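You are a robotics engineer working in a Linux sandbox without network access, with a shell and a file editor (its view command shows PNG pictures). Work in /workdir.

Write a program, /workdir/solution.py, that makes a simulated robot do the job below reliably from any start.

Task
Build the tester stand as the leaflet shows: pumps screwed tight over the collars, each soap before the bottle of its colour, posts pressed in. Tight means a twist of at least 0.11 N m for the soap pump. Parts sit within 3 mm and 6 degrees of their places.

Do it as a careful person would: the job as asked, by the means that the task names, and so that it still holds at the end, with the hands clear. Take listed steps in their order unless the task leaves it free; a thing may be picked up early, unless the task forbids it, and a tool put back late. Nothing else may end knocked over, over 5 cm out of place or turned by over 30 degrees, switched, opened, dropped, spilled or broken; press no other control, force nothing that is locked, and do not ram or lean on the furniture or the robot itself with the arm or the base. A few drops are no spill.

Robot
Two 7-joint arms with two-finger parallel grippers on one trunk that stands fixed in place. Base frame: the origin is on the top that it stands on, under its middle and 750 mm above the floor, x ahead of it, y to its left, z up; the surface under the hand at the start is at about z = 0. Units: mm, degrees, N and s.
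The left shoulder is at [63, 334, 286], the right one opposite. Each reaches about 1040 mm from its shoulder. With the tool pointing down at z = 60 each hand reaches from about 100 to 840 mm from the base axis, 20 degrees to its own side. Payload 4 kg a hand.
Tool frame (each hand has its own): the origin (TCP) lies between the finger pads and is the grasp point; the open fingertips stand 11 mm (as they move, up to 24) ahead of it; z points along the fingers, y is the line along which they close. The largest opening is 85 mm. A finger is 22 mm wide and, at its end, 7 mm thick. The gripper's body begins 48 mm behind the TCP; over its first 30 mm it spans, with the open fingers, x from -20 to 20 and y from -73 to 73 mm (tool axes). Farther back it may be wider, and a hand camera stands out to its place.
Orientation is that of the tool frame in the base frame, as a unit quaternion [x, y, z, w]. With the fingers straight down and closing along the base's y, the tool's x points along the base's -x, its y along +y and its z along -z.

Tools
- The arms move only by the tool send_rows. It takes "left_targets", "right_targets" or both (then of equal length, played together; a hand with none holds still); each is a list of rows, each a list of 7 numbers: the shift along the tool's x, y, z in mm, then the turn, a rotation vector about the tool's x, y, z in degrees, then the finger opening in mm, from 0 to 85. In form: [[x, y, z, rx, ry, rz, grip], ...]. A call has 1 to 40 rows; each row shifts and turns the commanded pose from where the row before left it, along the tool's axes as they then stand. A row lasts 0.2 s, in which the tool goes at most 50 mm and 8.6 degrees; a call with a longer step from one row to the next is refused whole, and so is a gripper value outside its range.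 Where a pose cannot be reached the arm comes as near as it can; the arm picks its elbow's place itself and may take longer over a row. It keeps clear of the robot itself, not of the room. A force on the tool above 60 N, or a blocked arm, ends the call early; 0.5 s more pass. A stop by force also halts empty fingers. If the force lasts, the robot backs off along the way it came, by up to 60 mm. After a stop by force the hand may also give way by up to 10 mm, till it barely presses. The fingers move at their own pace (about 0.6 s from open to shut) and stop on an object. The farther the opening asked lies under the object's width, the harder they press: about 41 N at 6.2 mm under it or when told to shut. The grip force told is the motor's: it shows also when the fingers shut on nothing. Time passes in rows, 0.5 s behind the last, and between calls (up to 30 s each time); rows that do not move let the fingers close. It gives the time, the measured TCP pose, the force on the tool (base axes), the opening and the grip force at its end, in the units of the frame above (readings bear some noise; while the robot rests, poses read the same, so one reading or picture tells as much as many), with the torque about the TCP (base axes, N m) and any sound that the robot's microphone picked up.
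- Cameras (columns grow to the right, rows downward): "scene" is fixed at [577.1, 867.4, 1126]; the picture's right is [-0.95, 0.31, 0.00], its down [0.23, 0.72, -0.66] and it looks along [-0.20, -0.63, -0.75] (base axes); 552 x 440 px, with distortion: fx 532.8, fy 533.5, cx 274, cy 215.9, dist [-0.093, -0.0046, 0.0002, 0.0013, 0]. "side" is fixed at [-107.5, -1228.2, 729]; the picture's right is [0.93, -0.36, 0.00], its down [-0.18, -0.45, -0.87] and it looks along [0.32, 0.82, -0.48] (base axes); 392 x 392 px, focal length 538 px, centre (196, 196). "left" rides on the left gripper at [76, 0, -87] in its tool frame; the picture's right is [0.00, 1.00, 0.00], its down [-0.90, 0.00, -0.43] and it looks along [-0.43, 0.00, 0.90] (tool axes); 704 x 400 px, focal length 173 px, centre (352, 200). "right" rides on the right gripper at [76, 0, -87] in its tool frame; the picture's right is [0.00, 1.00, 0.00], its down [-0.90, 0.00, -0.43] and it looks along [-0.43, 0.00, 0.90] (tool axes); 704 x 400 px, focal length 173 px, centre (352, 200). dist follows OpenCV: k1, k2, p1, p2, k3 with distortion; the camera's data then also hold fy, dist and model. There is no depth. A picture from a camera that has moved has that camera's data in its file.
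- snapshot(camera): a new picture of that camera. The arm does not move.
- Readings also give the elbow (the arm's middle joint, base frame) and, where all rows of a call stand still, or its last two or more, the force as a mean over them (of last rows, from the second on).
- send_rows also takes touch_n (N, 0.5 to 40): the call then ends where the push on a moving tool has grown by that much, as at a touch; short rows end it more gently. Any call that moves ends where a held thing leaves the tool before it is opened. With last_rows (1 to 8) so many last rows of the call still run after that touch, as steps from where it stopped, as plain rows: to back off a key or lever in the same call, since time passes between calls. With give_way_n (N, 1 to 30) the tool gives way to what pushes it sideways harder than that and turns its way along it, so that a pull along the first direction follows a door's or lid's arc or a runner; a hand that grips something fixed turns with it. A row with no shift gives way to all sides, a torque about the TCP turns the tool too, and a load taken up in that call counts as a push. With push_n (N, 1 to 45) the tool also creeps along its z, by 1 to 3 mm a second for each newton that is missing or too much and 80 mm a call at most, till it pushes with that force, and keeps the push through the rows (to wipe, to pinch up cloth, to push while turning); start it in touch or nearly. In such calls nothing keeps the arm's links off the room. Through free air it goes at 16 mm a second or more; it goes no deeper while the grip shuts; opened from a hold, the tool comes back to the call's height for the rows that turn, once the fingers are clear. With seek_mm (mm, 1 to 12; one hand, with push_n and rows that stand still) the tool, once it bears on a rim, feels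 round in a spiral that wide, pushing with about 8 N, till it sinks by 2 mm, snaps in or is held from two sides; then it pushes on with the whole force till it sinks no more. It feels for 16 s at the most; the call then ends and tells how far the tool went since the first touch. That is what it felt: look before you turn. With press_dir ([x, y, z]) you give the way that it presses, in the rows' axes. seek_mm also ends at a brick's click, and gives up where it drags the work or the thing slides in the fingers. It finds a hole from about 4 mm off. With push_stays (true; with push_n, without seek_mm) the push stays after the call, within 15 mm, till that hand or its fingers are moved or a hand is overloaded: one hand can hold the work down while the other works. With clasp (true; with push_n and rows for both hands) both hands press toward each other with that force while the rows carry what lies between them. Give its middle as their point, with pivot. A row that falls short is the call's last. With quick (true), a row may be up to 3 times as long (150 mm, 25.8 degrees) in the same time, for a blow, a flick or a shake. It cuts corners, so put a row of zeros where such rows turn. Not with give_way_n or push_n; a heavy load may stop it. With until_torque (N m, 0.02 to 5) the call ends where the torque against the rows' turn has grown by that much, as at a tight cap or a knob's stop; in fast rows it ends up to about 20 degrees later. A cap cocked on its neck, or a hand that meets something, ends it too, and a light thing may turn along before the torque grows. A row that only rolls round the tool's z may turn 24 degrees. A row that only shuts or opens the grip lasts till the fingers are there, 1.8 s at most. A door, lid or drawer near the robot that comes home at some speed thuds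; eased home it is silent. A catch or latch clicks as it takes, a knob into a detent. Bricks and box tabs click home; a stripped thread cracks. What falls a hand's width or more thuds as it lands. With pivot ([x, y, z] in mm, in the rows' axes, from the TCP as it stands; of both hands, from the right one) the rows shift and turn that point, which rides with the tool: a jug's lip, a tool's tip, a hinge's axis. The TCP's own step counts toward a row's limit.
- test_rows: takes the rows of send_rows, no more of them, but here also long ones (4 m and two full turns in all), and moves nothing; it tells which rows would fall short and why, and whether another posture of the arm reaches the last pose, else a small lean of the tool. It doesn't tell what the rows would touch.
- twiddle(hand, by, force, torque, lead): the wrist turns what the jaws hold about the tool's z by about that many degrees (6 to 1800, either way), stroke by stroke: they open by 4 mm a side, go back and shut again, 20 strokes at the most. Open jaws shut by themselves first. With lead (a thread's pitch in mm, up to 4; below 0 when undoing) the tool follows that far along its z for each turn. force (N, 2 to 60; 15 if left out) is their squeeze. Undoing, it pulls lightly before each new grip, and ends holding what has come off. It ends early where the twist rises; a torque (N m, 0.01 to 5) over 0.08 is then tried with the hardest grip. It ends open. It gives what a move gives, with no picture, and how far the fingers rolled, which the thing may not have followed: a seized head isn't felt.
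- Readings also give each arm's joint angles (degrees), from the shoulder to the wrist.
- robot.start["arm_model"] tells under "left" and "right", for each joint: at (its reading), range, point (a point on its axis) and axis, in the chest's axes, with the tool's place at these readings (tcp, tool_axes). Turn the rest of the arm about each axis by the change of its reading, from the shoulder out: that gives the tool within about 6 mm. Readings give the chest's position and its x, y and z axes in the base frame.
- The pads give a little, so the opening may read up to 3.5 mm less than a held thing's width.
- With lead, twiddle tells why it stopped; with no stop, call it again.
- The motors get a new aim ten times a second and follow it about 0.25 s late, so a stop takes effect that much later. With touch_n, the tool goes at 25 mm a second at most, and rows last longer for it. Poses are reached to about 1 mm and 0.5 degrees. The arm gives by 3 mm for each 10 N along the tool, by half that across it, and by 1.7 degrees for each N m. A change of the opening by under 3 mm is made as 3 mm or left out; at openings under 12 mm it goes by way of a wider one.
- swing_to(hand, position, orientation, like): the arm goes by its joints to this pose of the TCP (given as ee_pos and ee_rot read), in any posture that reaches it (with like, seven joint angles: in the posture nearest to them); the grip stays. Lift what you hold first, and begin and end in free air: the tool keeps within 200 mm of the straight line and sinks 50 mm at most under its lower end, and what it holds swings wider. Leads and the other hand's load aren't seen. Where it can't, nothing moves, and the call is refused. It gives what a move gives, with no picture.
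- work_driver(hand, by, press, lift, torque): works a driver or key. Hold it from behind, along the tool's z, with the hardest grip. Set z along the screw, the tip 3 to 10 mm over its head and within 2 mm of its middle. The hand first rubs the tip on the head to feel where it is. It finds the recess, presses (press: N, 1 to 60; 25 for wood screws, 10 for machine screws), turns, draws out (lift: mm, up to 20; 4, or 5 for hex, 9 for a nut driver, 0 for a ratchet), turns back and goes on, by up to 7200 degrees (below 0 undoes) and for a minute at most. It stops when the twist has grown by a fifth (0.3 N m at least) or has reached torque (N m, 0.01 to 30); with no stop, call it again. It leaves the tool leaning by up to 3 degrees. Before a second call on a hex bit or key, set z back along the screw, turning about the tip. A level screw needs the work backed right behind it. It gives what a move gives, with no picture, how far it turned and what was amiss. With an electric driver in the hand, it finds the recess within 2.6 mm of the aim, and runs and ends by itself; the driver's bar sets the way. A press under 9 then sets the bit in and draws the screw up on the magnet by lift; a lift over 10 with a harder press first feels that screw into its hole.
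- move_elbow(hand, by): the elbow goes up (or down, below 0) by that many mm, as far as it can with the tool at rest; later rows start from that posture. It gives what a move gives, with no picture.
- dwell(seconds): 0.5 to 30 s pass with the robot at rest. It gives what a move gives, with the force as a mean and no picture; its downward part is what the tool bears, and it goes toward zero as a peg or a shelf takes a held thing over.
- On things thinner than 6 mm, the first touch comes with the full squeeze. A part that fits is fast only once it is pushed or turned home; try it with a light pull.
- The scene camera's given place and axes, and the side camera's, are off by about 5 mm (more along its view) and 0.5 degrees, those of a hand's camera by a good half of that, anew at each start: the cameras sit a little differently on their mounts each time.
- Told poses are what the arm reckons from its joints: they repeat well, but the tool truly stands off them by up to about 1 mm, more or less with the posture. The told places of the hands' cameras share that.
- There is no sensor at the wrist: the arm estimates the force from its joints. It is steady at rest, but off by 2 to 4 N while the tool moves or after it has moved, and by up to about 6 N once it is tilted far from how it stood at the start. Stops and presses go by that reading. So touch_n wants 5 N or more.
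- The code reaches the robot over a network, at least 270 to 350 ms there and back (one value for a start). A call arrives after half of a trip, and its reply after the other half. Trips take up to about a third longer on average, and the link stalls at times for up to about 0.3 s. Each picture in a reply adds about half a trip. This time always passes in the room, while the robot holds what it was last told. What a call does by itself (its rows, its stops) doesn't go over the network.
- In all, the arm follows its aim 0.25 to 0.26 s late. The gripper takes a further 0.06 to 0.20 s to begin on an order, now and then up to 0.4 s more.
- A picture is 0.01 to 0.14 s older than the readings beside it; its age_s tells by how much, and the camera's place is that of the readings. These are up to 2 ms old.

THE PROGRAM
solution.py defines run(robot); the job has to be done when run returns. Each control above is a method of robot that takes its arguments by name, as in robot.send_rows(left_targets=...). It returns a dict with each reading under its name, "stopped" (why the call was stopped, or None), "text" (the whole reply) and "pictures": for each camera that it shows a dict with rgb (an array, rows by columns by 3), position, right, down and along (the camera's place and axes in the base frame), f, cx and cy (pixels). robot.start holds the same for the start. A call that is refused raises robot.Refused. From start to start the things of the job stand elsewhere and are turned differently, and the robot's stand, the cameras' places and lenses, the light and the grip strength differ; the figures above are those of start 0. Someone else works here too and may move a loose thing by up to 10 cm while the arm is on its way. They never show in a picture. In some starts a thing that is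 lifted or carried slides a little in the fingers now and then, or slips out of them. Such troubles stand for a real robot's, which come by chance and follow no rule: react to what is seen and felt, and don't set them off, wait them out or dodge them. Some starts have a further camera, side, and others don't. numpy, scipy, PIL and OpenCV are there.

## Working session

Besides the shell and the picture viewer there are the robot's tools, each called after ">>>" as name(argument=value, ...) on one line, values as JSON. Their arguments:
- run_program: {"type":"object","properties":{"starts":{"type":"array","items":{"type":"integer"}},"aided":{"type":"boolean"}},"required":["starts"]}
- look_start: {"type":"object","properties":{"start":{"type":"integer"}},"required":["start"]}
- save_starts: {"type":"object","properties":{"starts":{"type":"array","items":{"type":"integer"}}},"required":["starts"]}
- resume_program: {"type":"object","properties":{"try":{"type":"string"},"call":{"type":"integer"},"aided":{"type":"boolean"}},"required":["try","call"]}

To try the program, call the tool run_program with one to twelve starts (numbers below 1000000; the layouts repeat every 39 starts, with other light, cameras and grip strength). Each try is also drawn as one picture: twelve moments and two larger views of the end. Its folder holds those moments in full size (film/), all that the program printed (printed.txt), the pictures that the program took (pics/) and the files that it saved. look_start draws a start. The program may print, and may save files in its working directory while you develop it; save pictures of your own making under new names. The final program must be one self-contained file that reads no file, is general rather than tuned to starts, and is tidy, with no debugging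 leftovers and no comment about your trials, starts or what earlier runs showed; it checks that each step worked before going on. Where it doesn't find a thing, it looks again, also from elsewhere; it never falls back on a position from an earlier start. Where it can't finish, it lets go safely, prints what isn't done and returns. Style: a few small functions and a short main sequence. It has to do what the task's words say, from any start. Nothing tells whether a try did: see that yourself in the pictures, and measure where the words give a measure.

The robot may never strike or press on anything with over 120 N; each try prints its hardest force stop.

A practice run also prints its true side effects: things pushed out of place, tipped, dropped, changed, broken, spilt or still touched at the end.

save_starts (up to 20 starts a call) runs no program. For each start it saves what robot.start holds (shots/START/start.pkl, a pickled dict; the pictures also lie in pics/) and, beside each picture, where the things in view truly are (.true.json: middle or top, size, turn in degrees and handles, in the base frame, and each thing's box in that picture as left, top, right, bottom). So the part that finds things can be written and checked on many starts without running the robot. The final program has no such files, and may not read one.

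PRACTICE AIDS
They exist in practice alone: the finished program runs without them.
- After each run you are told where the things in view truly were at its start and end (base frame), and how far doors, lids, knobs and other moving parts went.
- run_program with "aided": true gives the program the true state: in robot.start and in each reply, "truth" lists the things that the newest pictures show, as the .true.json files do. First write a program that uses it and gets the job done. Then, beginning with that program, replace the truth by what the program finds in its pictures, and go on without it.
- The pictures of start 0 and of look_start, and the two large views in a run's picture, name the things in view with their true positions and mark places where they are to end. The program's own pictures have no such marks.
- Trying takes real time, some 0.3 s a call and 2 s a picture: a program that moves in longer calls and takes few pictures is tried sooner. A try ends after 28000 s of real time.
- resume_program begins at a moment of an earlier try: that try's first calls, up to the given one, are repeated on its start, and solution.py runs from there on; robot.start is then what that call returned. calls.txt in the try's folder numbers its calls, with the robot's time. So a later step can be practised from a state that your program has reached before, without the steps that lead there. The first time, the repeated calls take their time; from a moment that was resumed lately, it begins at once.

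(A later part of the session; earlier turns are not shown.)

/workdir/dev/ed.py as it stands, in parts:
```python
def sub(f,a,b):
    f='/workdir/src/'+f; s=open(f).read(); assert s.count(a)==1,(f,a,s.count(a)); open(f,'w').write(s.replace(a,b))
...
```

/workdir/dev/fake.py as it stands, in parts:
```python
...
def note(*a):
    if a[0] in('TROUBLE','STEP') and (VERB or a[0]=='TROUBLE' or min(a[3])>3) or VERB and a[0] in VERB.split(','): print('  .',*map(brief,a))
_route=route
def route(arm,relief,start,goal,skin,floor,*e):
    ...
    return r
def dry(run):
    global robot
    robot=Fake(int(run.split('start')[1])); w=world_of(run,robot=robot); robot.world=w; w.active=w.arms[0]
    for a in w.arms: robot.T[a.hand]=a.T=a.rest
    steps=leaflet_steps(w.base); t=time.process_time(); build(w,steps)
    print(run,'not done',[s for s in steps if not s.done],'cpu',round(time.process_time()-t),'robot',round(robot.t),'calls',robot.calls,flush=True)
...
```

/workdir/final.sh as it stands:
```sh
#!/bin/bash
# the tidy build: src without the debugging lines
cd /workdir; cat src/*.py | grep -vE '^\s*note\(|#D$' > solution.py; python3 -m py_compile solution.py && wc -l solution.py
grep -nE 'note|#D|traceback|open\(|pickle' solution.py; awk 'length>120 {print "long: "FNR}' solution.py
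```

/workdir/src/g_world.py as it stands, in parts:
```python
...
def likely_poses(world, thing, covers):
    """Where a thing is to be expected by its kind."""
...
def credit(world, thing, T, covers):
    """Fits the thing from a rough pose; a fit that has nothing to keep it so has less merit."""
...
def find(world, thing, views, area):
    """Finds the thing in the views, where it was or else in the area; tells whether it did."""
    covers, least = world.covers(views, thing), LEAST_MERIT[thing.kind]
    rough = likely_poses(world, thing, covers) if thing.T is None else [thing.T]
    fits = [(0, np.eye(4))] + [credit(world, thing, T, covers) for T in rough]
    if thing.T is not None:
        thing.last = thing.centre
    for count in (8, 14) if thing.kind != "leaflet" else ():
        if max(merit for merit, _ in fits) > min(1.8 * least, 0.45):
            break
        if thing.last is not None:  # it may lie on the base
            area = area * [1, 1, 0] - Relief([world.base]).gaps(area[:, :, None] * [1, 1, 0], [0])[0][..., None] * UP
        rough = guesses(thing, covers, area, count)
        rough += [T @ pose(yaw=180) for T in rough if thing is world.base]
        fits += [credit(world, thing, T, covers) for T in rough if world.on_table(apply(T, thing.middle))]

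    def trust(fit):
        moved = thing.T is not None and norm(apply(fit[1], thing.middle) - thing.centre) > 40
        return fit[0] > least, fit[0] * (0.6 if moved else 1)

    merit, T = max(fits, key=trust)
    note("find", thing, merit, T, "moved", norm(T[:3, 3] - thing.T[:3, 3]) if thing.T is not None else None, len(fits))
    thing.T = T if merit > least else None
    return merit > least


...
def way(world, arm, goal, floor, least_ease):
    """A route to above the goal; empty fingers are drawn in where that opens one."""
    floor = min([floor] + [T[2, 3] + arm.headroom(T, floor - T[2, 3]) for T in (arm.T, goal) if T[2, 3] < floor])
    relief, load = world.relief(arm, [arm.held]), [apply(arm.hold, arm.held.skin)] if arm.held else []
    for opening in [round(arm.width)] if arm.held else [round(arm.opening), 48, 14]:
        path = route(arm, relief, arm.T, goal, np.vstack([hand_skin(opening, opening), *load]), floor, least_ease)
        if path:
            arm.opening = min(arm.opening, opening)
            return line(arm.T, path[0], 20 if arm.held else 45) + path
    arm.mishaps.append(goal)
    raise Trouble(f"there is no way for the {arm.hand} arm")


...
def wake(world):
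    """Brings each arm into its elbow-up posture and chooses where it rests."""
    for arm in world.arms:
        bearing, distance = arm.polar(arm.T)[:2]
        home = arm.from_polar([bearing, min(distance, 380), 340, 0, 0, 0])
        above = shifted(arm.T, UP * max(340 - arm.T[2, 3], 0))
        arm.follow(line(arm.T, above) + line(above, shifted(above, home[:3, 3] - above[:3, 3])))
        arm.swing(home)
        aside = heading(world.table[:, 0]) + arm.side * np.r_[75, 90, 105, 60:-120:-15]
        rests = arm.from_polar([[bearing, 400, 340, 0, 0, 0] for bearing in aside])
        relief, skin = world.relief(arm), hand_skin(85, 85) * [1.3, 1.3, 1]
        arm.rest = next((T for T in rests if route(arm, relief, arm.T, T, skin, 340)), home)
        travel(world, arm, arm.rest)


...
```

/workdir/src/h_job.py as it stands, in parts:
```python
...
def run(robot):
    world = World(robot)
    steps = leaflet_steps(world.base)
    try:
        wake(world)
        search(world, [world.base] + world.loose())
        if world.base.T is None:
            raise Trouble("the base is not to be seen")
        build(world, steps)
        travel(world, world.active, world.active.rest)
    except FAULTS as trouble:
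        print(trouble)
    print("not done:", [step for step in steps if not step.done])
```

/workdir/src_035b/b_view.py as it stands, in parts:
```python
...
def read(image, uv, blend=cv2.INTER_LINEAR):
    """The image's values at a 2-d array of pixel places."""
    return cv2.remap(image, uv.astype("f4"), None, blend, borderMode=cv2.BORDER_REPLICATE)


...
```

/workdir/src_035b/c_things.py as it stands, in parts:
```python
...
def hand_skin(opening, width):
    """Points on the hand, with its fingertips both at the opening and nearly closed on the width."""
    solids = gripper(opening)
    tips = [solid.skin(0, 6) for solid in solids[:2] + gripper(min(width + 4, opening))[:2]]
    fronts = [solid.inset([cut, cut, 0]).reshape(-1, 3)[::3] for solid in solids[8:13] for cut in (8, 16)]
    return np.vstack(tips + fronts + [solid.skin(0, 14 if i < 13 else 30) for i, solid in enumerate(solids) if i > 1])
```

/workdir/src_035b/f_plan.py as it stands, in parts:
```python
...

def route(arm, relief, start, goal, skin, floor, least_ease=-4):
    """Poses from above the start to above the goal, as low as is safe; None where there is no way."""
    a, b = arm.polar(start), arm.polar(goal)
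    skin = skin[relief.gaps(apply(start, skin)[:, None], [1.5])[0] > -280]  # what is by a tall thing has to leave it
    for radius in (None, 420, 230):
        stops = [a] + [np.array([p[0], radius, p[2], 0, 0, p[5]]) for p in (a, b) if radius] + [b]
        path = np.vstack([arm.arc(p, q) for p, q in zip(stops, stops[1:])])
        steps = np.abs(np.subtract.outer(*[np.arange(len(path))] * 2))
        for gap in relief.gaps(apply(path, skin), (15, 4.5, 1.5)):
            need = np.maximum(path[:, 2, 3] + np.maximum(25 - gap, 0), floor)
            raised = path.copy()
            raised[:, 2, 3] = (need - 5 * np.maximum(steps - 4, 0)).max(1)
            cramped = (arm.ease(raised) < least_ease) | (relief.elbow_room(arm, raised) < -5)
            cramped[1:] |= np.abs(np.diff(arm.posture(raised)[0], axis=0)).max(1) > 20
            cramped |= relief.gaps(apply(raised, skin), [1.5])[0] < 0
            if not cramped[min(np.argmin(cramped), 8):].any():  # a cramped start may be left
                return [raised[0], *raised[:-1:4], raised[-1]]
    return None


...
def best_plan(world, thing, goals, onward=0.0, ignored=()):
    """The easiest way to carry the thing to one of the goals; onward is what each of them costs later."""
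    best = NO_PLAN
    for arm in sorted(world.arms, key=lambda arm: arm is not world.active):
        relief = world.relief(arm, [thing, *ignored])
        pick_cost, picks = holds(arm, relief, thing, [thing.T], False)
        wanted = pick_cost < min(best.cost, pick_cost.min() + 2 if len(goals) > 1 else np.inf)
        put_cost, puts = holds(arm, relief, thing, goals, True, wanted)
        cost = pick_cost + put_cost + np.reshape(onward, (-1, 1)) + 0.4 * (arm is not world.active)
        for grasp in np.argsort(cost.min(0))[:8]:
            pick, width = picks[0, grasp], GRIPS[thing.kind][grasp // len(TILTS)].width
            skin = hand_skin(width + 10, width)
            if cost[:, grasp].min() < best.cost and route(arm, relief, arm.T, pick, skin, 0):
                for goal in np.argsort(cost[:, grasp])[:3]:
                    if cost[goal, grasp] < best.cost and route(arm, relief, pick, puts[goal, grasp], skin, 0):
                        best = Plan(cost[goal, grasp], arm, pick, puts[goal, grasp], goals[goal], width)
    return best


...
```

View /workdir/view/a.png

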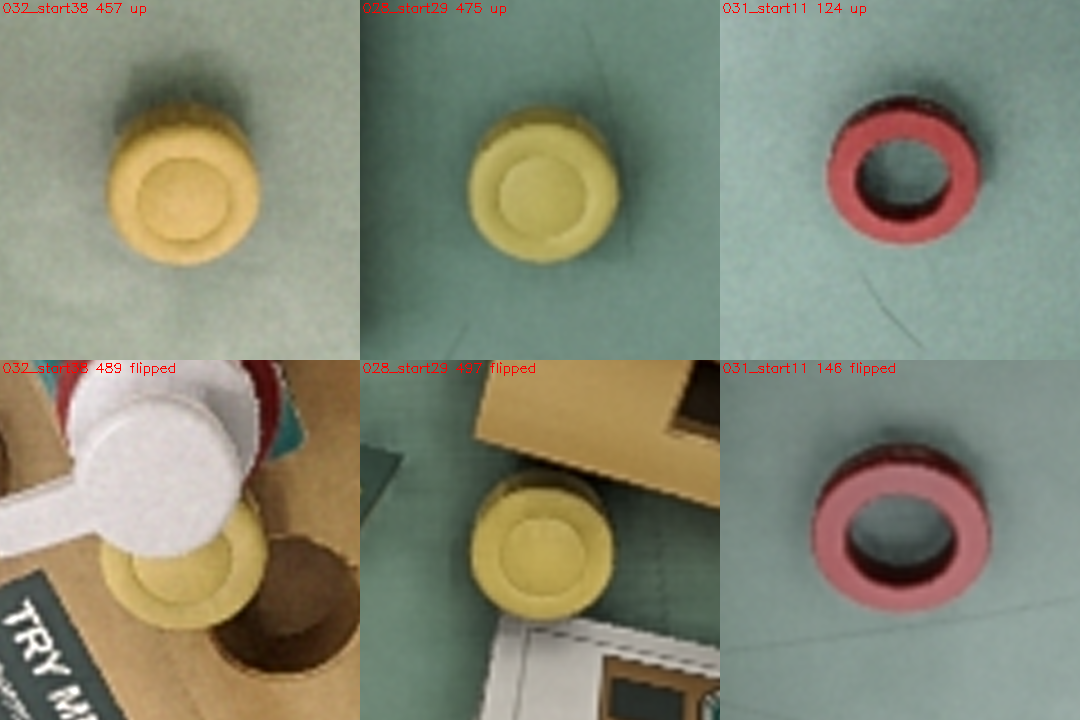

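```bash
cd /workdir && cp -r src src_036 && cat > /tmp/e2.py <<'EOF'
exec(open('/workdir/dev/ed.py').read())
sub('f_plan.py','''def route(arm, relief, start, goal, skin, floor, least_ease=-4):
    """Poses from above the start to above the goal, as low as is safe; None where there is no way."""
''','''def routes(arm, relief, start, goal, skin, floor, least_ease=-4):
    """Yields the ways from above the start to above the goal, the straightest first, each as low as is safe."""
''')
sub('f_plan.py','''                return [raised[0], *raised[:-1:4], raised[-1]]
    return None
''','''                yield [raised[0], *raised[:-1:4], raised[-1]]
                break
''')
sub('f_plan.py','and route(arm, relief, arm.T, pick, skin, 0):','and any(routes(arm, relief, arm.T, pick, skin, 0)):')
sub('f_plan.py','and route(arm, relief, pick, puts[goal, grasp], skin, 0):','and any(routes(arm, relief, pick, puts[goal, grasp], skin, 0)):')
sub('g_world.py','if route(arm, relief, arm.T, T, skin, 340)), home)','if any(routes(arm, relief, arm.T, T, skin, 340))), home)')
sub('g_world.py','''    """A route to above the goal; empty fingers are drawn in where that opens one."""''','''    """A route to above the goal; a load is carried low, and empty fingers are drawn in where that opens a way."""''')
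sub('g_world.py','''        path = route(arm, relief, arm.T, goal, np.vstack([hand_skin(opening, opening), *load]), floor, least_ease)
        if path:
''','''        paths = routes(arm, relief, arm.T, goal, np.vstack([hand_skin(opening, opening), *load]), floor, least_ease)
        if arm.held:
            paths = sorted(paths, key=lambda path: max(T[2, 3] for T in path) + 6 * len(path))
            note("paths", arm.held, [(round(max(T[2, 3] for T in path)), len(path)) for path in paths])
        for path in paths:
''')
sub('g_world.py','''    rough = likely_poses(world, thing, covers) if thing.T is None else [thing.T]
    fits = [(0, np.eye(4))] + [credit(world, thing, T, covers) for T in rough]
''','''    rough = [thing.T] * (thing.T is not None) + likely_poses(world, thing, covers)
    fits = [(0, np.eye(4))] + [credit(world, thing, T, covers) for T in rough]
''')
EOF
python3 /tmp/e2.py; grep -n "route(" src/*.py dev/fake.py; python3 - <<'EOF'
s=open('/workdir/dev/fake.py').read()
a=s.index('_route=route'); b=s.index('def dry(run)')
open('/workdir/dev/fake.py','w').write(s[:a]+s[b:])
EOF
(V=paths python3 dev/fake.py 036_start6 > /tmp/f6.txt 2>&1 &  V=paths python3 dev/fake.py 036_start18 > /tmp/f18.txt 2>&1; wait); for f in /tmp/f6.txt /tmp/f18.txt; do grep -v STEP $f | awk '{ if (NF>7 || !/paths/) print }' | grep -vE "\[\([0-9]+, [0-9]\)" | cut -c1-120; done
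```

```text
dev/fake.py:44:def route(arm,relief,start,goal,skin,floor,*e):
dev/fake.py:45:    r=_route(arm,relief,start,goal,skin,floor,*e)
  . paths yellow bottle [(186, 23), (190, 36), (235, 32)]
  . paths pink bottle [(268, 14), (243, 26), (198, 35)]
  . paths teal bottle [(199, 15), (198, 25), (234, 20)]
  . paths collar [(158, 16), (158, 22), (158, 31)]
  . paths collar [(193, 24), (158, 32), (192, 28)]
  . paths pump [(228, 27), (228, 30), (228, 36)]
  . paths pump [(150, 11), (149, 21), (149, 30)]
  . paths pump [(226, 23), (226, 25), (226, 31)]
  . paths pump [(195, 24), (196, 26), (264, 27)]
  . paths pump [(226, 18), (226, 21), (226, 29)]
  . paths dish [(79, 13), (133, 14), (88, 22)]
  . paths dish [(114, 23), (80, 30), (85, 39)]
  . paths dish [(142, 30), (125, 41), (198, 37)]
  . paths yellow soap [(137, 23), (195, 18), (194, 19)]
  . paths pink soap [(122, 22), (194, 16), (194, 17)]
  . paths teal soap [(129, 39), (195, 31), (250, 25)]
  . paths holder [(124, 15), (124, 25), (213, 20)]
  . paths post [(250, 13), (298, 18), (297, 25)]
  . paths sign [(246, 12), (246, 14), (246, 20)]
036_start6 not done [] cpu 74 robot 1150 calls 369
  . paths yellow bottle [(196, 23), (239, 19), (239, 19)]
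  . paths pink bottle [(196, 13), (196, 15), (239, 17)]
  . paths teal bottle [(135, 16), (135, 28), (135, 37)]
  . paths collar [(200, 16), (193, 21), (193, 30)]
  . paths collar [(158, 25), (193, 21), (196, 26)]
  . paths collar [(160, 19), (160, 30), (203, 27)]
  . paths pump [(230, 18), (230, 27), (230, 30)]
  . paths pump [(230, 17), (230, 20), (230, 25)]
  . paths pump [(144, 19), (192, 23), (168, 27)]
  . paths pump [(226, 18), (226, 23), (226, 32)]
  . paths dish [(187, 13), (187, 16), (146, 25)]
  . paths dish [(187, 14), (137, 30), (189, 22)]
  . paths dish [(94, 21), (187, 13), (192, 17)]
  . paths yellow soap [(202, 18), (194, 27), (194, 36)]
  . paths pink soap [(194, 21), (195, 22), (195, 25)]
  . paths teal soap [(194, 10), (194, 13), (194, 21)]
  . paths holder [(124, 19), (124, 23), (192, 16)]
  . paths post [(297, 14), (297, 17), (297, 24)]
  . paths post [(250, 22), (297, 15), (297, 18)]
  . paths sign [(246, 14), (252, 21), (252, 29)]
036_start18 not done [] cpu 63 robot 1111 calls 356
```

```bash
cd /workdir && cat > /tmp/e3.py <<'EOF'
exec(open('/workdir/dev/ed.py').read())
sub('h_job.py','''    print("not done:", [step for step in steps if not step.done])''','''    left = [step for step in steps if not step.done]
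    print(f"not done: {left}" if left else "all steps are done")''')
EOF
python3 /tmp/e3.py; ./final.sh; python3 dev/lint.py; grep -n "#" solution.py | grep -v "# -----" | cut -c1-150; cp solution.py dev/final_037.py; cp -r src src_037
```

```text
1758 solution.py
undefined set()
long align 29
long holds 29
unused def run
22:FAULTS = (Trouble, ValueError, IndexError, cv2.error)  # a picture that shows nothing useful may also upset a fit
105:HUES = {  # hue, its tolerance, least saturation
318:        if kind == "holder":  # its body is a mirror, which pictures hardly show
526:RESTS = {  # how things may rest: the height of their origin, their pitch and roll, and how free height and pitch are
530:FALLEN = {  # how they may also rest after a fall
582:    share = 0.45 if thing.kind == "post" and free else 1  # the rack leaves no more than this of a post in sight
780:    cost += 3 * ramp(-arm.side * flat[:, 1, 3], 200, 500) * ramp(flat[:, 0, 3], 450, 200)  # by the other arm's foot
795:    skin = skin[relief.gaps(apply(start, skin)[:, None], [1.5])[0] > -280]  # what is by a tall thing has to leave it
807:            if not cramped[min(np.argmin(cramped), 8):].any():  # a cramped start may be left
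814:# The height of the pinch, how far the tips reach past it, the width there, its price, the turn round the thing's
815:# axis, and the turn round the tool's own.
830:PERIODS = {"bottle": 90, "post": 180, "sign": 180}  # after how many degrees a thing looks the same; the rest is round
877:        if grip.width < 6:  # for a thin tube the fingertips go as far down as the table lets them
887:        if letting_go and thing.kind == "pump" and lean_of(poses[0]) < 25:  # the camera is to see tube and bottle
918:    spots = spots[spots[:, 0] > 80]  # both arms get to what is ahead of the mast
953:PROPS = {"pump": {"rack", "bottle"}, "sign": {"foot", "post"}}  # what these things need to stay upright
1030:        if thing.last is not None:  # it may lie on the base
1301:    extra = 2 * (thing.kind == "pump" and plan.width < 6)  # a thin tube is easily missed
1307:    error = inv(arm.T) @ plan.pick  # the pads make good what of it lies across them
1318:    if thing.kind == "sign":  # the camera sees only its edge
1367:        upright = lean_of(arm.T) > 130  # a hand that lies flat would press with its knuckles
1386:        if not is_pump and (abs(short) > 1 or step.kind not in ("soap", "sign")):  # a push lets these two drift
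1429:    return norm(np.maximum(shift, [-FAR, -FAR, shift[2] / 3])), max(lean_of(error), spin)  # it can hardly sit too low
1476:UNDO, SLIP = 24.0, 9.5  # the turn that takes a pump off its thread, and how far the fingers slip in it
1477:CAUGHT, SEATED, TIGHT = 103.5, 98.5, 92.0  # heights of the cap: on the bottle's lip, on its thread, screwed down
1579:    pump.T = at_height(pump.T, SEATED)  # it can't be on its thread
1700:    if thing.kind in ("pump", "post"):  # their fit is felt; once they are fast they must not be taken again
```

>>> run_program(starts=[117,157,197,239,282,323,363,409,450,492,532,572])

```text
start 117: the program ran to its end; ended at 2130 s after 655 calls; force stops 0; side effects: none; picture: runs/037_start117/film.png
truly, at the start (base frame, mm): tester stand base middle [328.0, -116.0, 18.0], turned 84.0 degrees; ginger tester bottle middle [191.0, 422.0, 46.0], turned 128.0 degrees; tester collar middle [256.0, 334.0, 5.0], turned -77.0 degrees; soap dish middle [154.0, -68.0, 9.0], turned -102.0 degrees; round ginger soap middle [284.0, -424.0, 11.0], turned 176.0 degrees; lotus tester bottle middle [326.0, 163.0, 46.0], turned -105.0 degrees; tester collar middle [149.0, 81.0, 5.0], turned 65.0 degrees; soap dish middle [336.0, -519.0, 9.0], turned -158.0 degrees; round lotus soap middle [536.0, -341.0, 11.0], turned -17.0 degrees; seaweed tester bottle middle [180.0, 147.0, 46.0], turned 87.0 degrees; tester collar middle [60.0, 194.0, 5.0], turned 10.0 degrees; soap dish middle [233.0, -349.0, 9.0], turned -27.0 degrees; round seaweed soap middle [223.0, -513.0, 11.0], turned -66.0 degrees; scent strip holder middle [421.0, -459.0, 37.0], turned 32.0 degrees; hand care sign middle [465.0, -370.0, 36.0], turned -90.0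 degrees; soap pump middle [232.0, 266.0, 12.0], turned -37.0 degrees
truly, at the end (base frame, mm): tester stand base middle [328.0, -116.0, 18.0], turned 84.0 degrees; ginger tester bottle middle [298.0, -220.0, 58.0], turned 176.0 degrees; tester collar middle [312.0, -76.0, 87.0], turned -178.0 degrees; soap dish middle [380.0, -229.0, 21.0], turned -86.0 degrees; round ginger soap middle [379.0, -230.0, 28.0], turned -136.0 degrees; lotus tester bottle middle [305.0, -148.0, 58.0], turned 175.0 degrees; tester collar middle [298.0, -220.0, 87.0], turned 52.0 degrees; soap dish middle [387.0, -157.0, 21.0], turned -57.0 degrees; round lotus soap middle [387.0, -156.0, 28.0], turned -6.0 degrees; seaweed tester bottle middle [313.0, -77.0, 58.0], turned 175.0 degrees; tester collar middle [306.0, -148.0, 87.0], turned 104.0 degrees; soap dish middle [394.0, -84.0, 21.0], turned -136.0 degrees; round seaweed soap middle [394.0, -85.0, 28.0], turned 8.0 degrees; scent strip holder middle [322.0, -3.0, 49.0], turned 48.0 degrees; hand care sign middle [250.0, -107.0, 167.0], turned 84.0 degrees; soap pump middle [310.0, -149.0, 76.0], turned 81.0 degrees
collar at [-106, 19]: the fingers did not get hold of the collar
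all steps are done

start 157: the program ran to its end; ended at 2128 s after 644 calls; force stops 0; side effects: none; picture: runs/037_start157/film.png
truly, at the start (base frame, mm): tester stand base middle [350.0, 0.0, 18.0], turned -90.0 degrees; ginger tester bottle middle [557.0, 480.0, 46.0], turned -53.0 degrees; tester collar middle [285.0, 304.0, 5.0], turned 107.0 degrees; soap dish middle [129.0, 69.0, 9.0], turned -65.0 degrees; round ginger soap middle [385.0, -337.0, 11.0], turned -109.0 degrees; lotus tester bottle middle [130.0, 160.0, 46.0], turned 17.0 degrees; tester collar middle [203.0, 154.0, 5.0], turned 106.0 degrees; soap dish middle [312.0, -393.0, 9.0], turned 11.0 degrees; round lotus soap middle [194.0, -365.0, 11.0], turned 32.0 degrees; seaweed tester bottle middle [231.0, 468.0, 46.0], turned 52.0 degrees; tester collar middle [300.0, 370.0, 5.0], turned 126.0 degrees; soap dish middle [109.0, -470.0, 9.0], turned -136.0 degrees; round seaweed soap middle [632.0, -253.0, 11.0], turned -99.0 degrees; scent strip holder middle [238.0, -209.0, 37.0], turned 22.0 degrees; hand care sign middle [465.0, -320.0, 36.0], turned -90.0 degrees; soap pump middle [295.0, 536.0, 17.0], turned 166.0 degrees
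truly, at the end (base frame, mm): tester stand base middle [350.0, 0.0, 18.0], turned -90.0 degrees; ginger tester bottle middle [369.0, 106.0, 58.0], turned -90.0 degrees; tester collar middle [369.0, 34.0, 87.0], turned 59.0 degrees; soap dish middle [288.0, 105.0, 21.0], turned -43.0 degrees; round ginger soap middle [287.0, 105.0, 28.0], turned -91.0 degrees; lotus tester bottle middle [369.0, 34.0, 58.0], turned 91.0 degrees; tester collar middle [369.0, 106.0, 87.0], turned 22.0 degrees; soap dish middle [288.0, 33.0, 21.0], turned 152.0 degrees; round lotus soap middle [288.0, 34.0, 28.0], turned -147.0 degrees; seaweed tester bottle middle [369.0, -38.0, 58.0], turned -88.0 degrees; tester collar middle [370.0, -38.0, 87.0], turned 27.0 degrees; soap dish middle [288.0, -37.0, 21.0], turned 77.0 degrees; round seaweed soap middle [288.0, -38.0, 28.0], turned 134.0 degrees; scent strip holder middle [369.0, -113.0, 49.0], turned -69.0 degrees; hand care sign middle [429.0, 0.0, 167.0], turned -90.0 degrees; soap pump middle [364.0, -38.0, 76.0], turned -95.0 degrees
collar at [-106, 19]: the fingers did not get hold of the collar
all steps are done

start 197: the program ran to its end; ended at 1975 s after 678 calls; force stops 0; side effects: none; picture: runs/037_start197/film.png
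truly, at the start (base frame, mm): tester stand base middle [339.0, -377.0, 18.0], turned 171.0 degrees; ginger tester bottle middle [253.0, -176.0, 46.0], turned 154.0 degrees; tester collar middle [406.0, 83.0, 5.0], turned -3.0 degrees; soap dish middle [218.0, -601.0, 9.0], turned -152.0 degrees; round ginger soap middle [79.0, -676.0, 11.0], turned 85.0 degrees; lotus tester bottle middle [145.0, -149.0, 46.0], turned 118.0 degrees; tester collar middle [593.0, -60.0, 5.0], turned -104.0 degrees; soap dish middle [93.0, -557.0, 9.0], turned -126.0 degrees; round lotus soap middle [606.0, -668.0, 11.0], turned 63.0 degrees; seaweed tester bottle middle [386.0, -117.0, 46.0], turned -4.0 degrees; tester collar middle [302.0, -73.0, 5.0], turned -129.0 degrees; soap dish middle [389.0, -696.0, 9.0], turned -125.0 degrees; round seaweed soap middle [300.0, -725.0, 11.0], turned 122.0 degrees; scent strip holder middle [303.0, -845.0, 37.0], turned -122.0 degrees; hand care sign middle [470.0, -646.0, 36.0], turned -85.0 degrees; soap pump middle [363.0, 105.0, 12.0], turned -32.0 degrees
truly, at the end (base frame, mm): tester stand base middle [339.0, -375.0, 18.0], turned 172.0 degrees; ginger tester bottle middle [441.0, -409.0, 58.0], turned 83.0 degrees; tester collar middle [370.0, -398.0, 87.0], turned -12.0 degrees; soap dish middle [381.0, -317.0, 21.0], turned -37.0 degrees; round ginger soap middle [453.0, -330.0, 28.0], turned 164.0 degrees; lotus tester bottle middle [370.0, -399.0, 58.0], turned 83.0 degrees; tester collar middle [441.0, -410.0, 87.0], turned -111.0 degrees; soap dish middle [311.0, -307.0, 21.0], turned 25.0 degrees; round lotus soap middle [381.0, -318.0, 28.0], turned 72.0 degrees; seaweed tester bottle middle [299.0, -388.0, 58.0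], turned -98.0 degrees; tester collar middle [300.0, -388.0, 87.0], turned -123.0 degrees; soap dish middle [453.0, -329.0, 21.0], turned -138.0 degrees; round seaweed soap middle [310.0, -308.0, 28.0], turned -158.0 degrees; scent strip holder middle [226.0, -377.0, 49.0], turned -163.0 degrees; hand care sign middle [328.0, -453.0, 167.0], turned -9.0 degrees; soap pump middle [371.0, -394.0, 76.0], turned 169.0 degrees
collar at [38, 19]: the collar slipped out of the fingers
pump at [38, 19]: the pump slipped out of the fingers
dish at [-34, -62]: the dish slipped out of the fingers
dish at [38, -62]: the dish slipped out of the fingers
teal soap at [38, -62]: the teal soap slipped out of the fingers
all steps are done

start 239: the program ran to its end; ended at 1798 s after 577 calls; force stops 0; side effects: none; picture: runs/037_start239/film.png
truly, at the start (base frame, mm): tester stand base middle [350.0, -100.0, 18.0], turned -90.0 degrees; ginger tester bottle middle [151.0, 64.0, 46.0], turned 168.0 degrees; tester collar middle [354.0, 109.0, 5.0], turned 130.0 degrees; soap dish middle [145.0, -242.0, 9.0], turned -70.0 degrees; round ginger soap middle [372.0, -356.0, 11.0], turned -107.0 degrees; lotus tester bottle middle [307.0, 249.0, 46.0], turned -5.0 degrees; tester collar middle [372.0, 313.0, 5.0], turned -117.0 degrees; soap dish middle [293.0, -500.0, 9.0], turned -121.0 degrees; round lotus soap middle [244.0, -332.0, 11.0], turned 114.0 degrees; seaweed tester bottle middle [534.0, 263.0, 46.0], turned 164.0 degrees; tester collar middle [132.0, 148.0, 5.0], turned 60.0 degrees; soap dish middle [209.0, -504.0, 9.0], turned -180.0 degrees; round seaweed soap middle [610.0, -403.0, 11.0], turned 120.0 degrees; scent strip holder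 middle [181.0, -77.0, 37.0], turned 0.0 degrees; hand care sign middle [465.0, -420.0, 36.0], turned -90.0 degrees; soap pump middle [575.0, 138.0, 10.0], turned 32.0 degrees
truly, at the end (base frame, mm): tester stand base middle [350.0, -100.0, 18.0], turned -90.0 degrees; ginger tester bottle middle [369.0, 6.0, 58.0], turned 92.0 degrees; tester collar middle [369.0, 6.0, 87.0], turned 113.0 degrees; soap dish middle [286.0, -66.0, 21.0], turned 145.0 degrees; round ginger soap middle [288.0, 7.0, 28.0], turned -83.0 degrees; lotus tester bottle middle [369.0, -66.0, 58.0], turned -89.0 degrees; tester collar middle [369.0, -66.0, 87.0], turned -164.0 degrees; soap dish middle [288.0, 7.0, 21.0], turned 61.0 degrees; round lotus soap middle [289.0, -66.0, 28.0], turned -65.0 degrees; seaweed tester bottle middle [369.0, -138.0, 58.0], turned 1.0 degrees; tester collar middle [369.0, -137.0, 87.0], turned -108.0 degrees; soap dish middle [287.0, -138.0, 21.0], turned 4.0 degrees; round seaweed soap middle [287.0, -138.0, 28.0], turned -134.0 degrees; scent strip holder middle [369.0, -211.0, 49.0], turned 3.0 degrees; hand care sign middle [430.0, -99.0, 167.0], turned -90.0 degrees; soap pump middle [365.0, -137.0, 76.0], turned -94.0 degrees
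collar at [38, 19]: the collar slipped out of the fingers
pump at [38, 19]: the right arm did not get to its goal: None
the right arm did not get to its goal: None
dish at [-106, -62]: the fingers did not get hold of the dish
all steps are done

start 282: the program ran to its end; ended at 2110 s after 647 calls; force stops 0; side effects: none; picture: runs/037_start282/film.png
truly, at the start (base frame, mm): tester stand base middle [237.0, 45.0, 18.0], turned 132.0 degrees; ginger tester bottle middle [490.0, 80.0, 46.0], turned -48.0 degrees; tester collar middle [350.0, 282.0, 5.0], turned 107.0 degrees; soap dish middle [212.0, -349.0, 9.0], turned 164.0 degrees; round ginger soap middle [387.0, -185.0, 11.0], turned -102.0 degrees; lotus tester bottle middle [682.0, 367.0, 46.0], turned 132.0 degrees; tester collar middle [307.0, 362.0, 5.0], turned 6.0 degrees; soap dish middle [274.0, -239.0, 9.0], turned -111.0 degrees; round lotus soap middle [474.0, -60.0, 11.0], turned -103.0 degrees; seaweed tester bottle middle [240.0, 420.0, 46.0], turned -84.0 degrees; tester collar middle [244.0, 306.0, 5.0], turned 91.0 degrees; soap dish middle [328.0, -447.0, 9.0], turned 161.0 degrees; round seaweed soap middle [459.0, -306.0, 11.0], turned 26.0 degrees; scent strip holder middle [362.0, -322.0, 37.0], turned -68.0 degrees; hand care sign middle [533.0, -291.0, 36.0], turned -83.0 degrees; soap pump middle [222.0, 461.0, 12.0], turned -120.0 degrees
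truly, at the end (base frame, mm): tester stand base middle [237.0, 45.0, 18.0], turned 132.0 degrees; ginger tester bottle middle [293.0, -47.0, 58.0], turned -138.0 degrees; tester collar middle [293.0, -48.0, 87.0], turned 48.0 degrees; soap dish middle [259.0, 115.0, 21.0], turned 120.0 degrees; round ginger soap middle [353.0, 6.0, 28.0], turned -95.0 degrees; lotus tester bottle middle [246.0, 7.0, 58.0], turned -47.0 degrees; tester collar middle [246.0, 7.0, 87.0], turned -55.0 degrees; soap dish middle [306.0, 61.0, 21.0], turned -143.0 degrees; round lotus soap middle [307.0, 60.0, 28.0], turned -94.0 degrees; seaweed tester bottle middle [198.0, 61.0, 58.0], turned -138.0 degrees; tester collar middle [198.0, 62.0, 87.0], turned -134.0 degrees; soap dish middle [354.0, 7.0, 21.0], turned -141.0 degrees; round seaweed soap middle [259.0, 114.0, 28.0], turned 173.0 degrees; scent strip holder middle [148.0, 117.0, 49.0], turned 54.0 degrees; hand care sign middle [177.0, -6.0, 167.0], turned 131.0 degrees; soap pump middle [249.0, 10.0, 76.0], turned 128.0 degrees
collar at [-106, 19]: the fingers did not get hold of the collar
all steps are done

start 323: the program ran to its end; ended at 1964 s after 633 calls; force stops 0; side effects: none; picture: runs/037_start323/film.png
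truly, at the start (base frame, mm): tester stand base middle [378.0, 48.0, 18.0], turned -89.0 degrees; ginger tester bottle middle [311.0, 453.0, 46.0], turned -171.0 degrees; tester collar middle [381.0, 426.0, 5.0], turned 145.0 degrees; soap dish middle [419.0, -279.0, 9.0], turned -124.0 degrees; round ginger soap middle [358.0, -423.0, 11.0], turned -115.0 degrees; lotus tester bottle middle [272.0, 336.0, 46.0], turned -74.0 degrees; tester collar middle [108.0, 201.0, 5.0], turned 175.0 degrees; soap dish middle [304.0, -263.0, 9.0], turned 179.0 degrees; round lotus soap middle [440.0, -171.0, 11.0], turned 115.0 degrees; seaweed tester bottle middle [187.0, 164.0, 46.0], turned 127.0 degrees; tester collar middle [387.0, 283.0, 5.0], turned -143.0 degrees; soap dish middle [193.0, -294.0, 9.0], turned -52.0 degrees; round seaweed soap middle [145.0, -53.0, 11.0], turned -45.0 degrees; scent strip holder middle [506.0, -427.0, 37.0], turned -8.0 degrees; hand care sign middle [505.0, -257.0, 36.0], turned -91.0 degrees; soap pump middle [255.0, 244.0, 12.0], turned -66.0 degrees
truly, at the end (base frame, mm): tester stand base middle [378.0, 48.0, 18.0], turned -89.0 degrees; ginger tester bottle middle [395.0, 154.0, 58.0], turned -178.0 degrees; tester collar middle [396.0, 83.0, 87.0], turned 94.0 degrees; soap dish middle [314.0, 153.0, 21.0], turned -22.0 degrees; round ginger soap middle [314.0, 154.0, 28.0], turned -35.0 degrees; lotus tester bottle middle [396.0, 82.0, 58.0], turned -88.0 degrees; tester collar middle [397.0, 10.0, 87.0], turned -6.0 degrees; soap dish middle [315.0, 82.0, 21.0], turned 61.0 degrees; round lotus soap middle [315.0, 80.0, 28.0], turned 136.0 degrees; seaweed tester bottle middle [397.0, 10.0, 58.0], turned 92.0 degrees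; tester collar middle [396.0, 154.0, 87.0], turned -97.0 degrees; soap dish middle [315.0, 8.0, 21.0], turned 159.0 degrees; round seaweed soap middle [316.0, 9.0, 28.0], turned -130.0 degrees; scent strip holder middle [399.0, -64.0, 49.0], turned 61.0 degrees; hand care sign middle [456.0, 49.0, 167.0], turned -89.0 degrees; soap pump middle [391.0, 154.0, 76.0], turned -87.0 degrees
collar at [-34, 19]: the fingers did not get hold of the collar
dish at [-106, -62]: the dish is not where it was
dish at [38, -62]: the dish is not where it was
all steps are done

start 363: the program ran to its end; ended at 1721 s after 554 calls; force stops 0; side effects: none; picture: runs/037_start363/film.png
truly, at the start (base frame, mm): tester stand base middle [250.0, -31.0, 18.0], turned 76.0 degrees; ginger tester bottle middle [594.0, 488.0, 46.0], turned 18.0 degrees; tester collar middle [236.0, 206.0, 5.0], turned -4.0 degrees; soap dish middle [203.0, -434.0, 9.0], turned 87.0 degrees; round ginger soap middle [449.0, -344.0, 11.0], turned 20.0 degrees; lotus tester bottle middle [429.0, 150.0, 46.0], turned -90.0 degrees; tester collar middle [324.0, 371.0, 5.0], turned -162.0 degrees; soap dish middle [293.0, -315.0, 9.0], turned -120.0 degrees; round lotus soap middle [387.0, -453.0, 11.0], turned -90.0 degrees; seaweed tester bottle middle [408.0, 218.0, 46.0], turned 81.0 degrees; tester collar middle [620.0, 342.0, 5.0], turned 154.0 degrees; soap dish middle [315.0, -509.0, 9.0], turned 102.0 degrees; round seaweed soap middle [403.0, -249.0, 11.0], turned 93.0 degrees; scent strip holder middle [426.0, -152.0, 37.0], turned -11.0 degrees; hand care sign middle [515.0, -320.0, 36.0], turned -90.0 degrees; soap pump middle [462.0, 320.0, 12.0], turned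 -17.0 degrees
truly, at the end (base frame, mm): tester stand base middle [250.0, -31.0, 18.0], turned 76.0 degrees; ginger tester bottle middle [206.0, -129.0, 58.0], turned -103.0 degrees; tester collar middle [224.0, -60.0, 87.0], turned 109.0 degrees; soap dish middle [320.0, -10.0, 21.0], turned 154.0 degrees; round ginger soap middle [285.0, -147.0, 28.0], turned 27.0 degrees; lotus tester bottle middle [224.0, -59.0, 58.0], turned -103.0 degrees; tester collar middle [205.0, -130.0, 87.0], turned 129.0 degrees; soap dish middle [303.0, -79.0, 21.0], turned -94.0 degrees; round lotus soap middle [301.0, -79.0, 28.0], turned -79.0 degrees; seaweed tester bottle middle [242.0, 11.0, 58.0], turned 77.0 degrees; tester collar middle [242.0, 10.0, 87.0], turned -162.0 degrees; soap dish middle [285.0, -148.0, 21.0], turned 150.0 degrees; round seaweed soap middle [320.0, -9.0, 28.0], turned 93.0 degrees; scent strip holder middle [260.0, 82.0, 49.0], turned 22.0 degrees; hand care sign middle [173.0, -13.0, 167.0], turned 76.0 degrees; soap pump middle [246.0, 10.0, 76.0], turned 78.0 degrees
all steps are done

start 409: the program ran to its end; ended at 1660 s after 538 calls; force stops 0; side effects: none; picture: runs/037_start409/film.png
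truly, at the start (base frame, mm): tester stand base middle [408.0, -2.0, 18.0], turned -89.0 degrees; ginger tester bottle middle [379.0, 200.0, 46.0], turned -99.0 degrees; tester collar middle [227.0, 183.0, 5.0], turned 76.0 degrees; soap dish middle [233.0, -114.0, 9.0], turned -47.0 degrees; round ginger soap middle [349.0, -333.0, 11.0], turned 68.0 degrees; lotus tester bottle middle [257.0, 382.0, 46.0], turned 118.0 degrees; tester collar middle [220.0, 53.0, 5.0], turned 173.0 degrees; soap dish middle [370.0, -449.0, 9.0], turned -10.0 degrees; round lotus soap middle [196.0, -12.0, 11.0], turned -134.0 degrees; seaweed tester bottle middle [158.0, 234.0, 46.0], turned -108.0 degrees; tester collar middle [422.0, 310.0, 5.0], turned 41.0 degrees; soap dish middle [280.0, -434.0, 9.0], turned -126.0 degrees; round seaweed soap middle [234.0, -239.0, 11.0], turned 14.0 degrees; scent strip holder middle [409.0, -234.0, 37.0], turned 176.0 degrees; hand care sign middle [492.0, -355.0, 36.0], turned -73.0 degrees; soap pump middle [634.0, 283.0, 12.0], turned -63.0 degrees
truly, at the end (base frame, mm): tester stand base middle [408.0, -2.0, 18.0], turned -89.0 degrees; ginger tester bottle middle [426.0, 105.0, 58.0], turned -179.0 degrees; tester collar middle [426.0, 33.0, 87.0], turned 70.0 degrees; soap dish middle [343.0, 104.0, 21.0], turned 27.0 degrees; round ginger soap middle [344.0, 104.0, 28.0], turned 83.0 degrees; lotus tester bottle middle [426.0, 33.0, 58.0], turned 90.0 degrees; tester collar middle [426.0, 106.0, 87.0], turned -145.0 degrees; soap dish middle [345.0, 32.0, 21.0], turned -170.0 degrees; round lotus soap middle [345.0, 31.0, 28.0], turned -32.0 degrees; seaweed tester bottle middle [427.0, -39.0, 58.0], turned -90.0 degrees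; tester collar middle [426.0, -39.0, 87.0], turned 48.0 degrees; soap dish middle [345.0, -41.0, 21.0], turned 37.0 degrees; round seaweed soap middle [346.0, -40.0, 28.0], turned -56.0 degrees; scent strip holder middle [428.0, -114.0, 49.0], turned -177.0 degrees; hand care sign middle [487.0, -1.0, 167.0], turned 91.0 degrees; soap pump middle [422.0, -39.0, 76.0], turned -95.0 degrees
all steps are done

start 450: the program ran to its end; ended at 1990 s after 613 calls; force stops 0; side effects: none; picture: runs/037_start450/film.png
truly, at the start (base frame, mm): tester stand base middle [410.0, -19.0, 18.0], turned -94.0 degrees; ginger tester bottle middle [241.0, 138.0, 46.0], turned 1.0 degrees; tester collar middle [685.0, 296.0, 5.0], turned -31.0 degrees; soap dish middle [232.0, -203.0, 9.0], turned 26.0 degrees; round ginger soap middle [308.0, -366.0, 11.0], turned 177.0 degrees; lotus tester bottle middle [661.0, 408.0, 46.0], turned 165.0 degrees; tester collar middle [334.0, 194.0, 5.0], turned 127.0 degrees; soap dish middle [340.0, -504.0, 9.0], turned 179.0 degrees; round lotus soap middle [167.0, -93.0, 11.0], turned -3.0 degrees; seaweed tester bottle middle [203.0, 6.0, 46.0], turned -117.0 degrees; tester collar middle [398.0, 207.0, 5.0], turned 173.0 degrees; soap dish middle [400.0, -320.0, 9.0], turned -99.0 degrees; round seaweed soap middle [327.0, -230.0, 11.0], turned -132.0 degrees; scent strip holder middle [601.0, -325.0, 37.0], turned 82.0 degrees; hand care sign middle [511.0, -351.0, 36.0], turned -110.0 degrees; soap pump middle [261.0, 420.0, 12.0], turned -157.0 degrees
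truly, at the end (base frame, mm): tester stand base middle [410.0, -19.0, 18.0], turned -94.0 degrees; ginger tester bottle middle [435.0, 86.0, 58.0], turned -2.0 degrees; tester collar middle [426.0, -58.0, 87.0], turned 134.0 degrees; soap dish middle [353.0, 90.0, 21.0], turned 106.0 degrees; round ginger soap middle [354.0, 92.0, 28.0], turned -143.0 degrees; lotus tester bottle middle [431.0, 14.0, 58.0], turned 88.0 degrees; tester collar middle [436.0, 85.0, 87.0], turned 108.0 degrees; soap dish middle [349.0, 20.0, 21.0], turned 15.0 degrees; round lotus soap middle [351.0, 19.0, 28.0], turned -78.0 degrees; seaweed tester bottle middle [426.0, -58.0, 58.0], turned -92.0 degrees; tester collar middle [431.0, 13.0, 87.0], turned -74.0 degrees; soap dish middle [344.0, -53.0, 21.0], turned -18.0 degrees; round seaweed soap middle [345.0, -54.0, 28.0], turned -135.0 degrees; scent strip holder middle [422.0, -131.0, 49.0], turned -169.0 degrees; hand care sign middle [489.0, -23.0, 167.0], turned -94.0 degrees; soap pump middle [426.0, 14.0, 76.0], turned -96.0 degrees
all steps are done

start 492: the program ran to its end; ended at 1688 s after 538 calls; force stops 0; side effects: none; picture: runs/037_start492/film.png
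truly, at the start (base frame, mm): tester stand base middle [347.0, -3.0, 18.0], turned -87.0 degrees; ginger tester bottle middle [93.0, 116.0, 46.0], turned -178.0 degrees; tester collar middle [302.0, 402.0, 5.0], turned -150.0 degrees; soap dish middle [399.0, -488.0, 9.0], turned 11.0 degrees; round ginger soap middle [373.0, -289.0, 11.0], turned -162.0 degrees; lotus tester bottle middle [229.0, 412.0, 46.0], turned -36.0 degrees; tester collar middle [353.0, 300.0, 5.0], turned 95.0 degrees; soap dish middle [270.0, -383.0, 9.0], turned 63.0 degrees; round lotus soap middle [120.0, -110.0, 11.0], turned -10.0 degrees; seaweed tester bottle middle [182.0, 106.0, 46.0], turned -57.0 degrees; tester collar middle [275.0, 336.0, 5.0], turned -71.0 degrees; soap dish middle [96.0, -464.0, 9.0], turned 178.0 degrees; round seaweed soap middle [54.0, -198.0, 11.0], turned 146.0 degrees; scent strip holder middle [556.0, -288.0, 37.0], turned 115.0 degrees; hand care sign middle [478.0, -357.0, 36.0], turned -79.0 degrees; soap pump middle [348.0, 359.0, 12.0], turned -39.0 degrees
truly, at the end (base frame, mm): tester stand base middle [347.0, -3.0, 18.0], turned -87.0 degrees; ginger tester bottle middle [361.0, 104.0, 58.0], turned 94.0 degrees; tester collar middle [361.0, 103.0, 87.0], turned 161.0 degrees; soap dish middle [280.0, 99.0, 21.0], turned 4.0 degrees; round ginger soap middle [279.0, 99.0, 28.0], turned -154.0 degrees; lotus tester bottle middle [365.0, 32.0, 58.0], turned -176.0 degrees; tester collar middle [366.0, 31.0, 87.0], turned 120.0 degrees; soap dish middle [283.0, 27.0, 21.0], turned -142.0 degrees; round lotus soap middle [284.0, 28.0, 28.0], turned -69.0 degrees; seaweed tester bottle middle [368.0, -40.0, 58.0], turned -86.0 degrees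; tester collar middle [369.0, -40.0, 87.0], turned 22.0 degrees; soap dish middle [287.0, -44.0, 21.0], turned 36.0 degrees; round seaweed soap middle [286.0, -44.0, 28.0], turned -24.0 degrees; scent strip holder middle [372.0, -114.0, 49.0], turned -130.0 degrees; hand care sign middle [427.0, 1.0, 167.0], turned -87.0 degrees; soap pump middle [357.0, 103.0, 76.0], turned -85.0 degrees
all steps are done

start 532: the program ran to its end; ended at 1991 s after 652 calls; force stops 0; side effects: none; picture: runs/037_start532/film.png
truly, at the start (base frame, mm): tester stand base middle [415.0, 133.0, 18.0], turned -88.0 degrees; ginger tester bottle middle [153.0, 414.0, 46.0], turned -123.0 degrees; tester collar middle [250.0, 201.0, 5.0], turned 79.0 degrees; soap dish middle [243.0, 79.0, 9.0], turned 101.0 degrees; round ginger soap middle [319.0, -73.0, 11.0], turned -137.0 degrees; lotus tester bottle middle [621.0, 411.0, 46.0], turned -72.0 degrees; tester collar middle [306.0, 560.0, 5.0], turned 89.0 degrees; soap dish middle [86.0, -148.0, 9.0], turned 152.0 degrees; round lotus soap middle [426.0, -71.0, 11.0], turned -68.0 degrees; seaweed tester bottle middle [411.0, 583.0, 46.0], turned 89.0 degrees; tester collar middle [217.0, 276.0, 5.0], turned 26.0 degrees; soap dish middle [259.0, -279.0, 9.0], turned 52.0 degrees; round seaweed soap middle [423.0, -215.0, 11.0], turned -15.0 degrees; scent strip holder middle [122.0, -7.0, 37.0], turned -112.0 degrees; hand care sign middle [525.0, -208.0, 36.0], turned -68.0 degrees; soap pump middle [361.0, 458.0, 12.0], turned 63.0 degrees
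truly, at the end (base frame, mm): tester stand base middle [415.0, 133.0, 18.0], turned -88.0 degrees; ginger tester bottle middle [431.0, 239.0, 58.0], turned 93.0 degrees; tester collar middle [432.0, 168.0, 87.0], turned 162.0 degrees; soap dish middle [351.0, 165.0, 21.0], turned 140.0 degrees; round ginger soap middle [349.0, 236.0, 28.0], turned -60.0 degrees; lotus tester bottle middle [433.0, 168.0, 58.0], turned -177.0 degrees; tester collar middle [431.0, 239.0, 87.0], turned 80.0 degrees; soap dish middle [350.0, 237.0, 21.0], turned 178.0 degrees; round lotus soap middle [351.0, 165.0, 28.0], turned -117.0 degrees; seaweed tester bottle middle [435.0, 96.0, 58.0], turned 93.0 degrees; tester collar middle [434.0, 96.0, 87.0], turned 21.0 degrees; soap dish middle [354.0, 93.0, 21.0], turned -24.0 degrees; round seaweed soap middle [354.0, 93.0, 28.0], turned -28.0 degrees; scent strip holder middle [437.0, 21.0, 49.0], turned -106.0 degrees; hand care sign middle [494.0, 135.0, 167.0], turned -88.0 degrees; soap pump middle [430.0, 96.0, 76.0], turned -90.0 degrees
pump at [-34, 19]: the pump does not go into its place
dish at [-34, -62]: the fingers did not get hold of the dish
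all steps are done

start 572: the program ran to its end; ended at 1773 s after 570 calls; force stops 0; side effects: none; picture: runs/037_start572/film.png
truly, at the start (base frame, mm): tester stand base middle [350.0, 100.0, 18.0], turned -90.0 degrees; ginger tester bottle middle [77.0, 174.0, 46.0], turned -95.0 degrees; tester collar middle [307.0, 331.0, 5.0], turned 156.0 degrees; soap dish middle [128.0, 67.0, 9.0], turned -59.0 degrees; round ginger soap middle [445.0, -377.0, 11.0], turned 177.0 degrees; lotus tester bottle middle [290.0, 549.0, 46.0], turned -134.0 degrees; tester collar middle [163.0, 219.0, 5.0], turned -33.0 degrees; soap dish middle [229.0, -378.0, 9.0], turned 179.0 degrees; round lotus soap middle [353.0, -226.0, 11.0], turned -171.0 degrees; seaweed tester bottle middle [273.0, 406.0, 46.0], turned 70.0 degrees; tester collar middle [320.0, 473.0, 5.0], turned -165.0 degrees; soap dish middle [149.0, -252.0, 9.0], turned -108.0 degrees; round seaweed soap middle [348.0, -146.0, 11.0], turned -5.0 degrees; scent strip holder middle [206.0, -163.0, 37.0], turned 116.0 degrees; hand care sign middle [438.0, -204.0, 36.0], turned -99.0 degrees; soap pump middle [488.0, 574.0, 12.0], turned 94.0 degrees
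truly, at the end (base frame, mm): tester stand base middle [350.0, 100.0, 18.0], turned -90.0 degrees; ginger tester bottle middle [369.0, 206.0, 58.0], turned -179.0 degrees; tester collar middle [370.0, 62.0, 87.0], turned 116.0 degrees; soap dish middle [288.0, 206.0, 21.0], turned -26.0 degrees; round ginger soap middle [289.0, 208.0, 28.0], turned -79.0 degrees; lotus tester bottle middle [369.0, 134.0, 58.0], turned -178.0 degrees; tester collar middle [369.0, 134.0, 87.0], turned 77.0 degrees; soap dish middle [288.0, 62.0, 21.0], turned -52.0 degrees; round lotus soap middle [289.0, 134.0, 28.0], turned -59.0 degrees; seaweed tester bottle middle [369.0, 62.0, 58.0], turned 91.0 degrees; tester collar middle [369.0, 206.0, 87.0], turned -163.0 degrees; soap dish middle [287.0, 133.0, 21.0], turned 105.0 degrees; round seaweed soap middle [289.0, 61.0, 28.0], turned 60.0 degrees; scent strip holder middle [369.0, -13.0, 49.0], turned 42.0 degrees; hand care sign middle [429.0, 100.0, 167.0], turned -90.0 degrees; soap pump middle [364.0, 62.0, 76.0], turned -90.0 degrees
all steps are done
```

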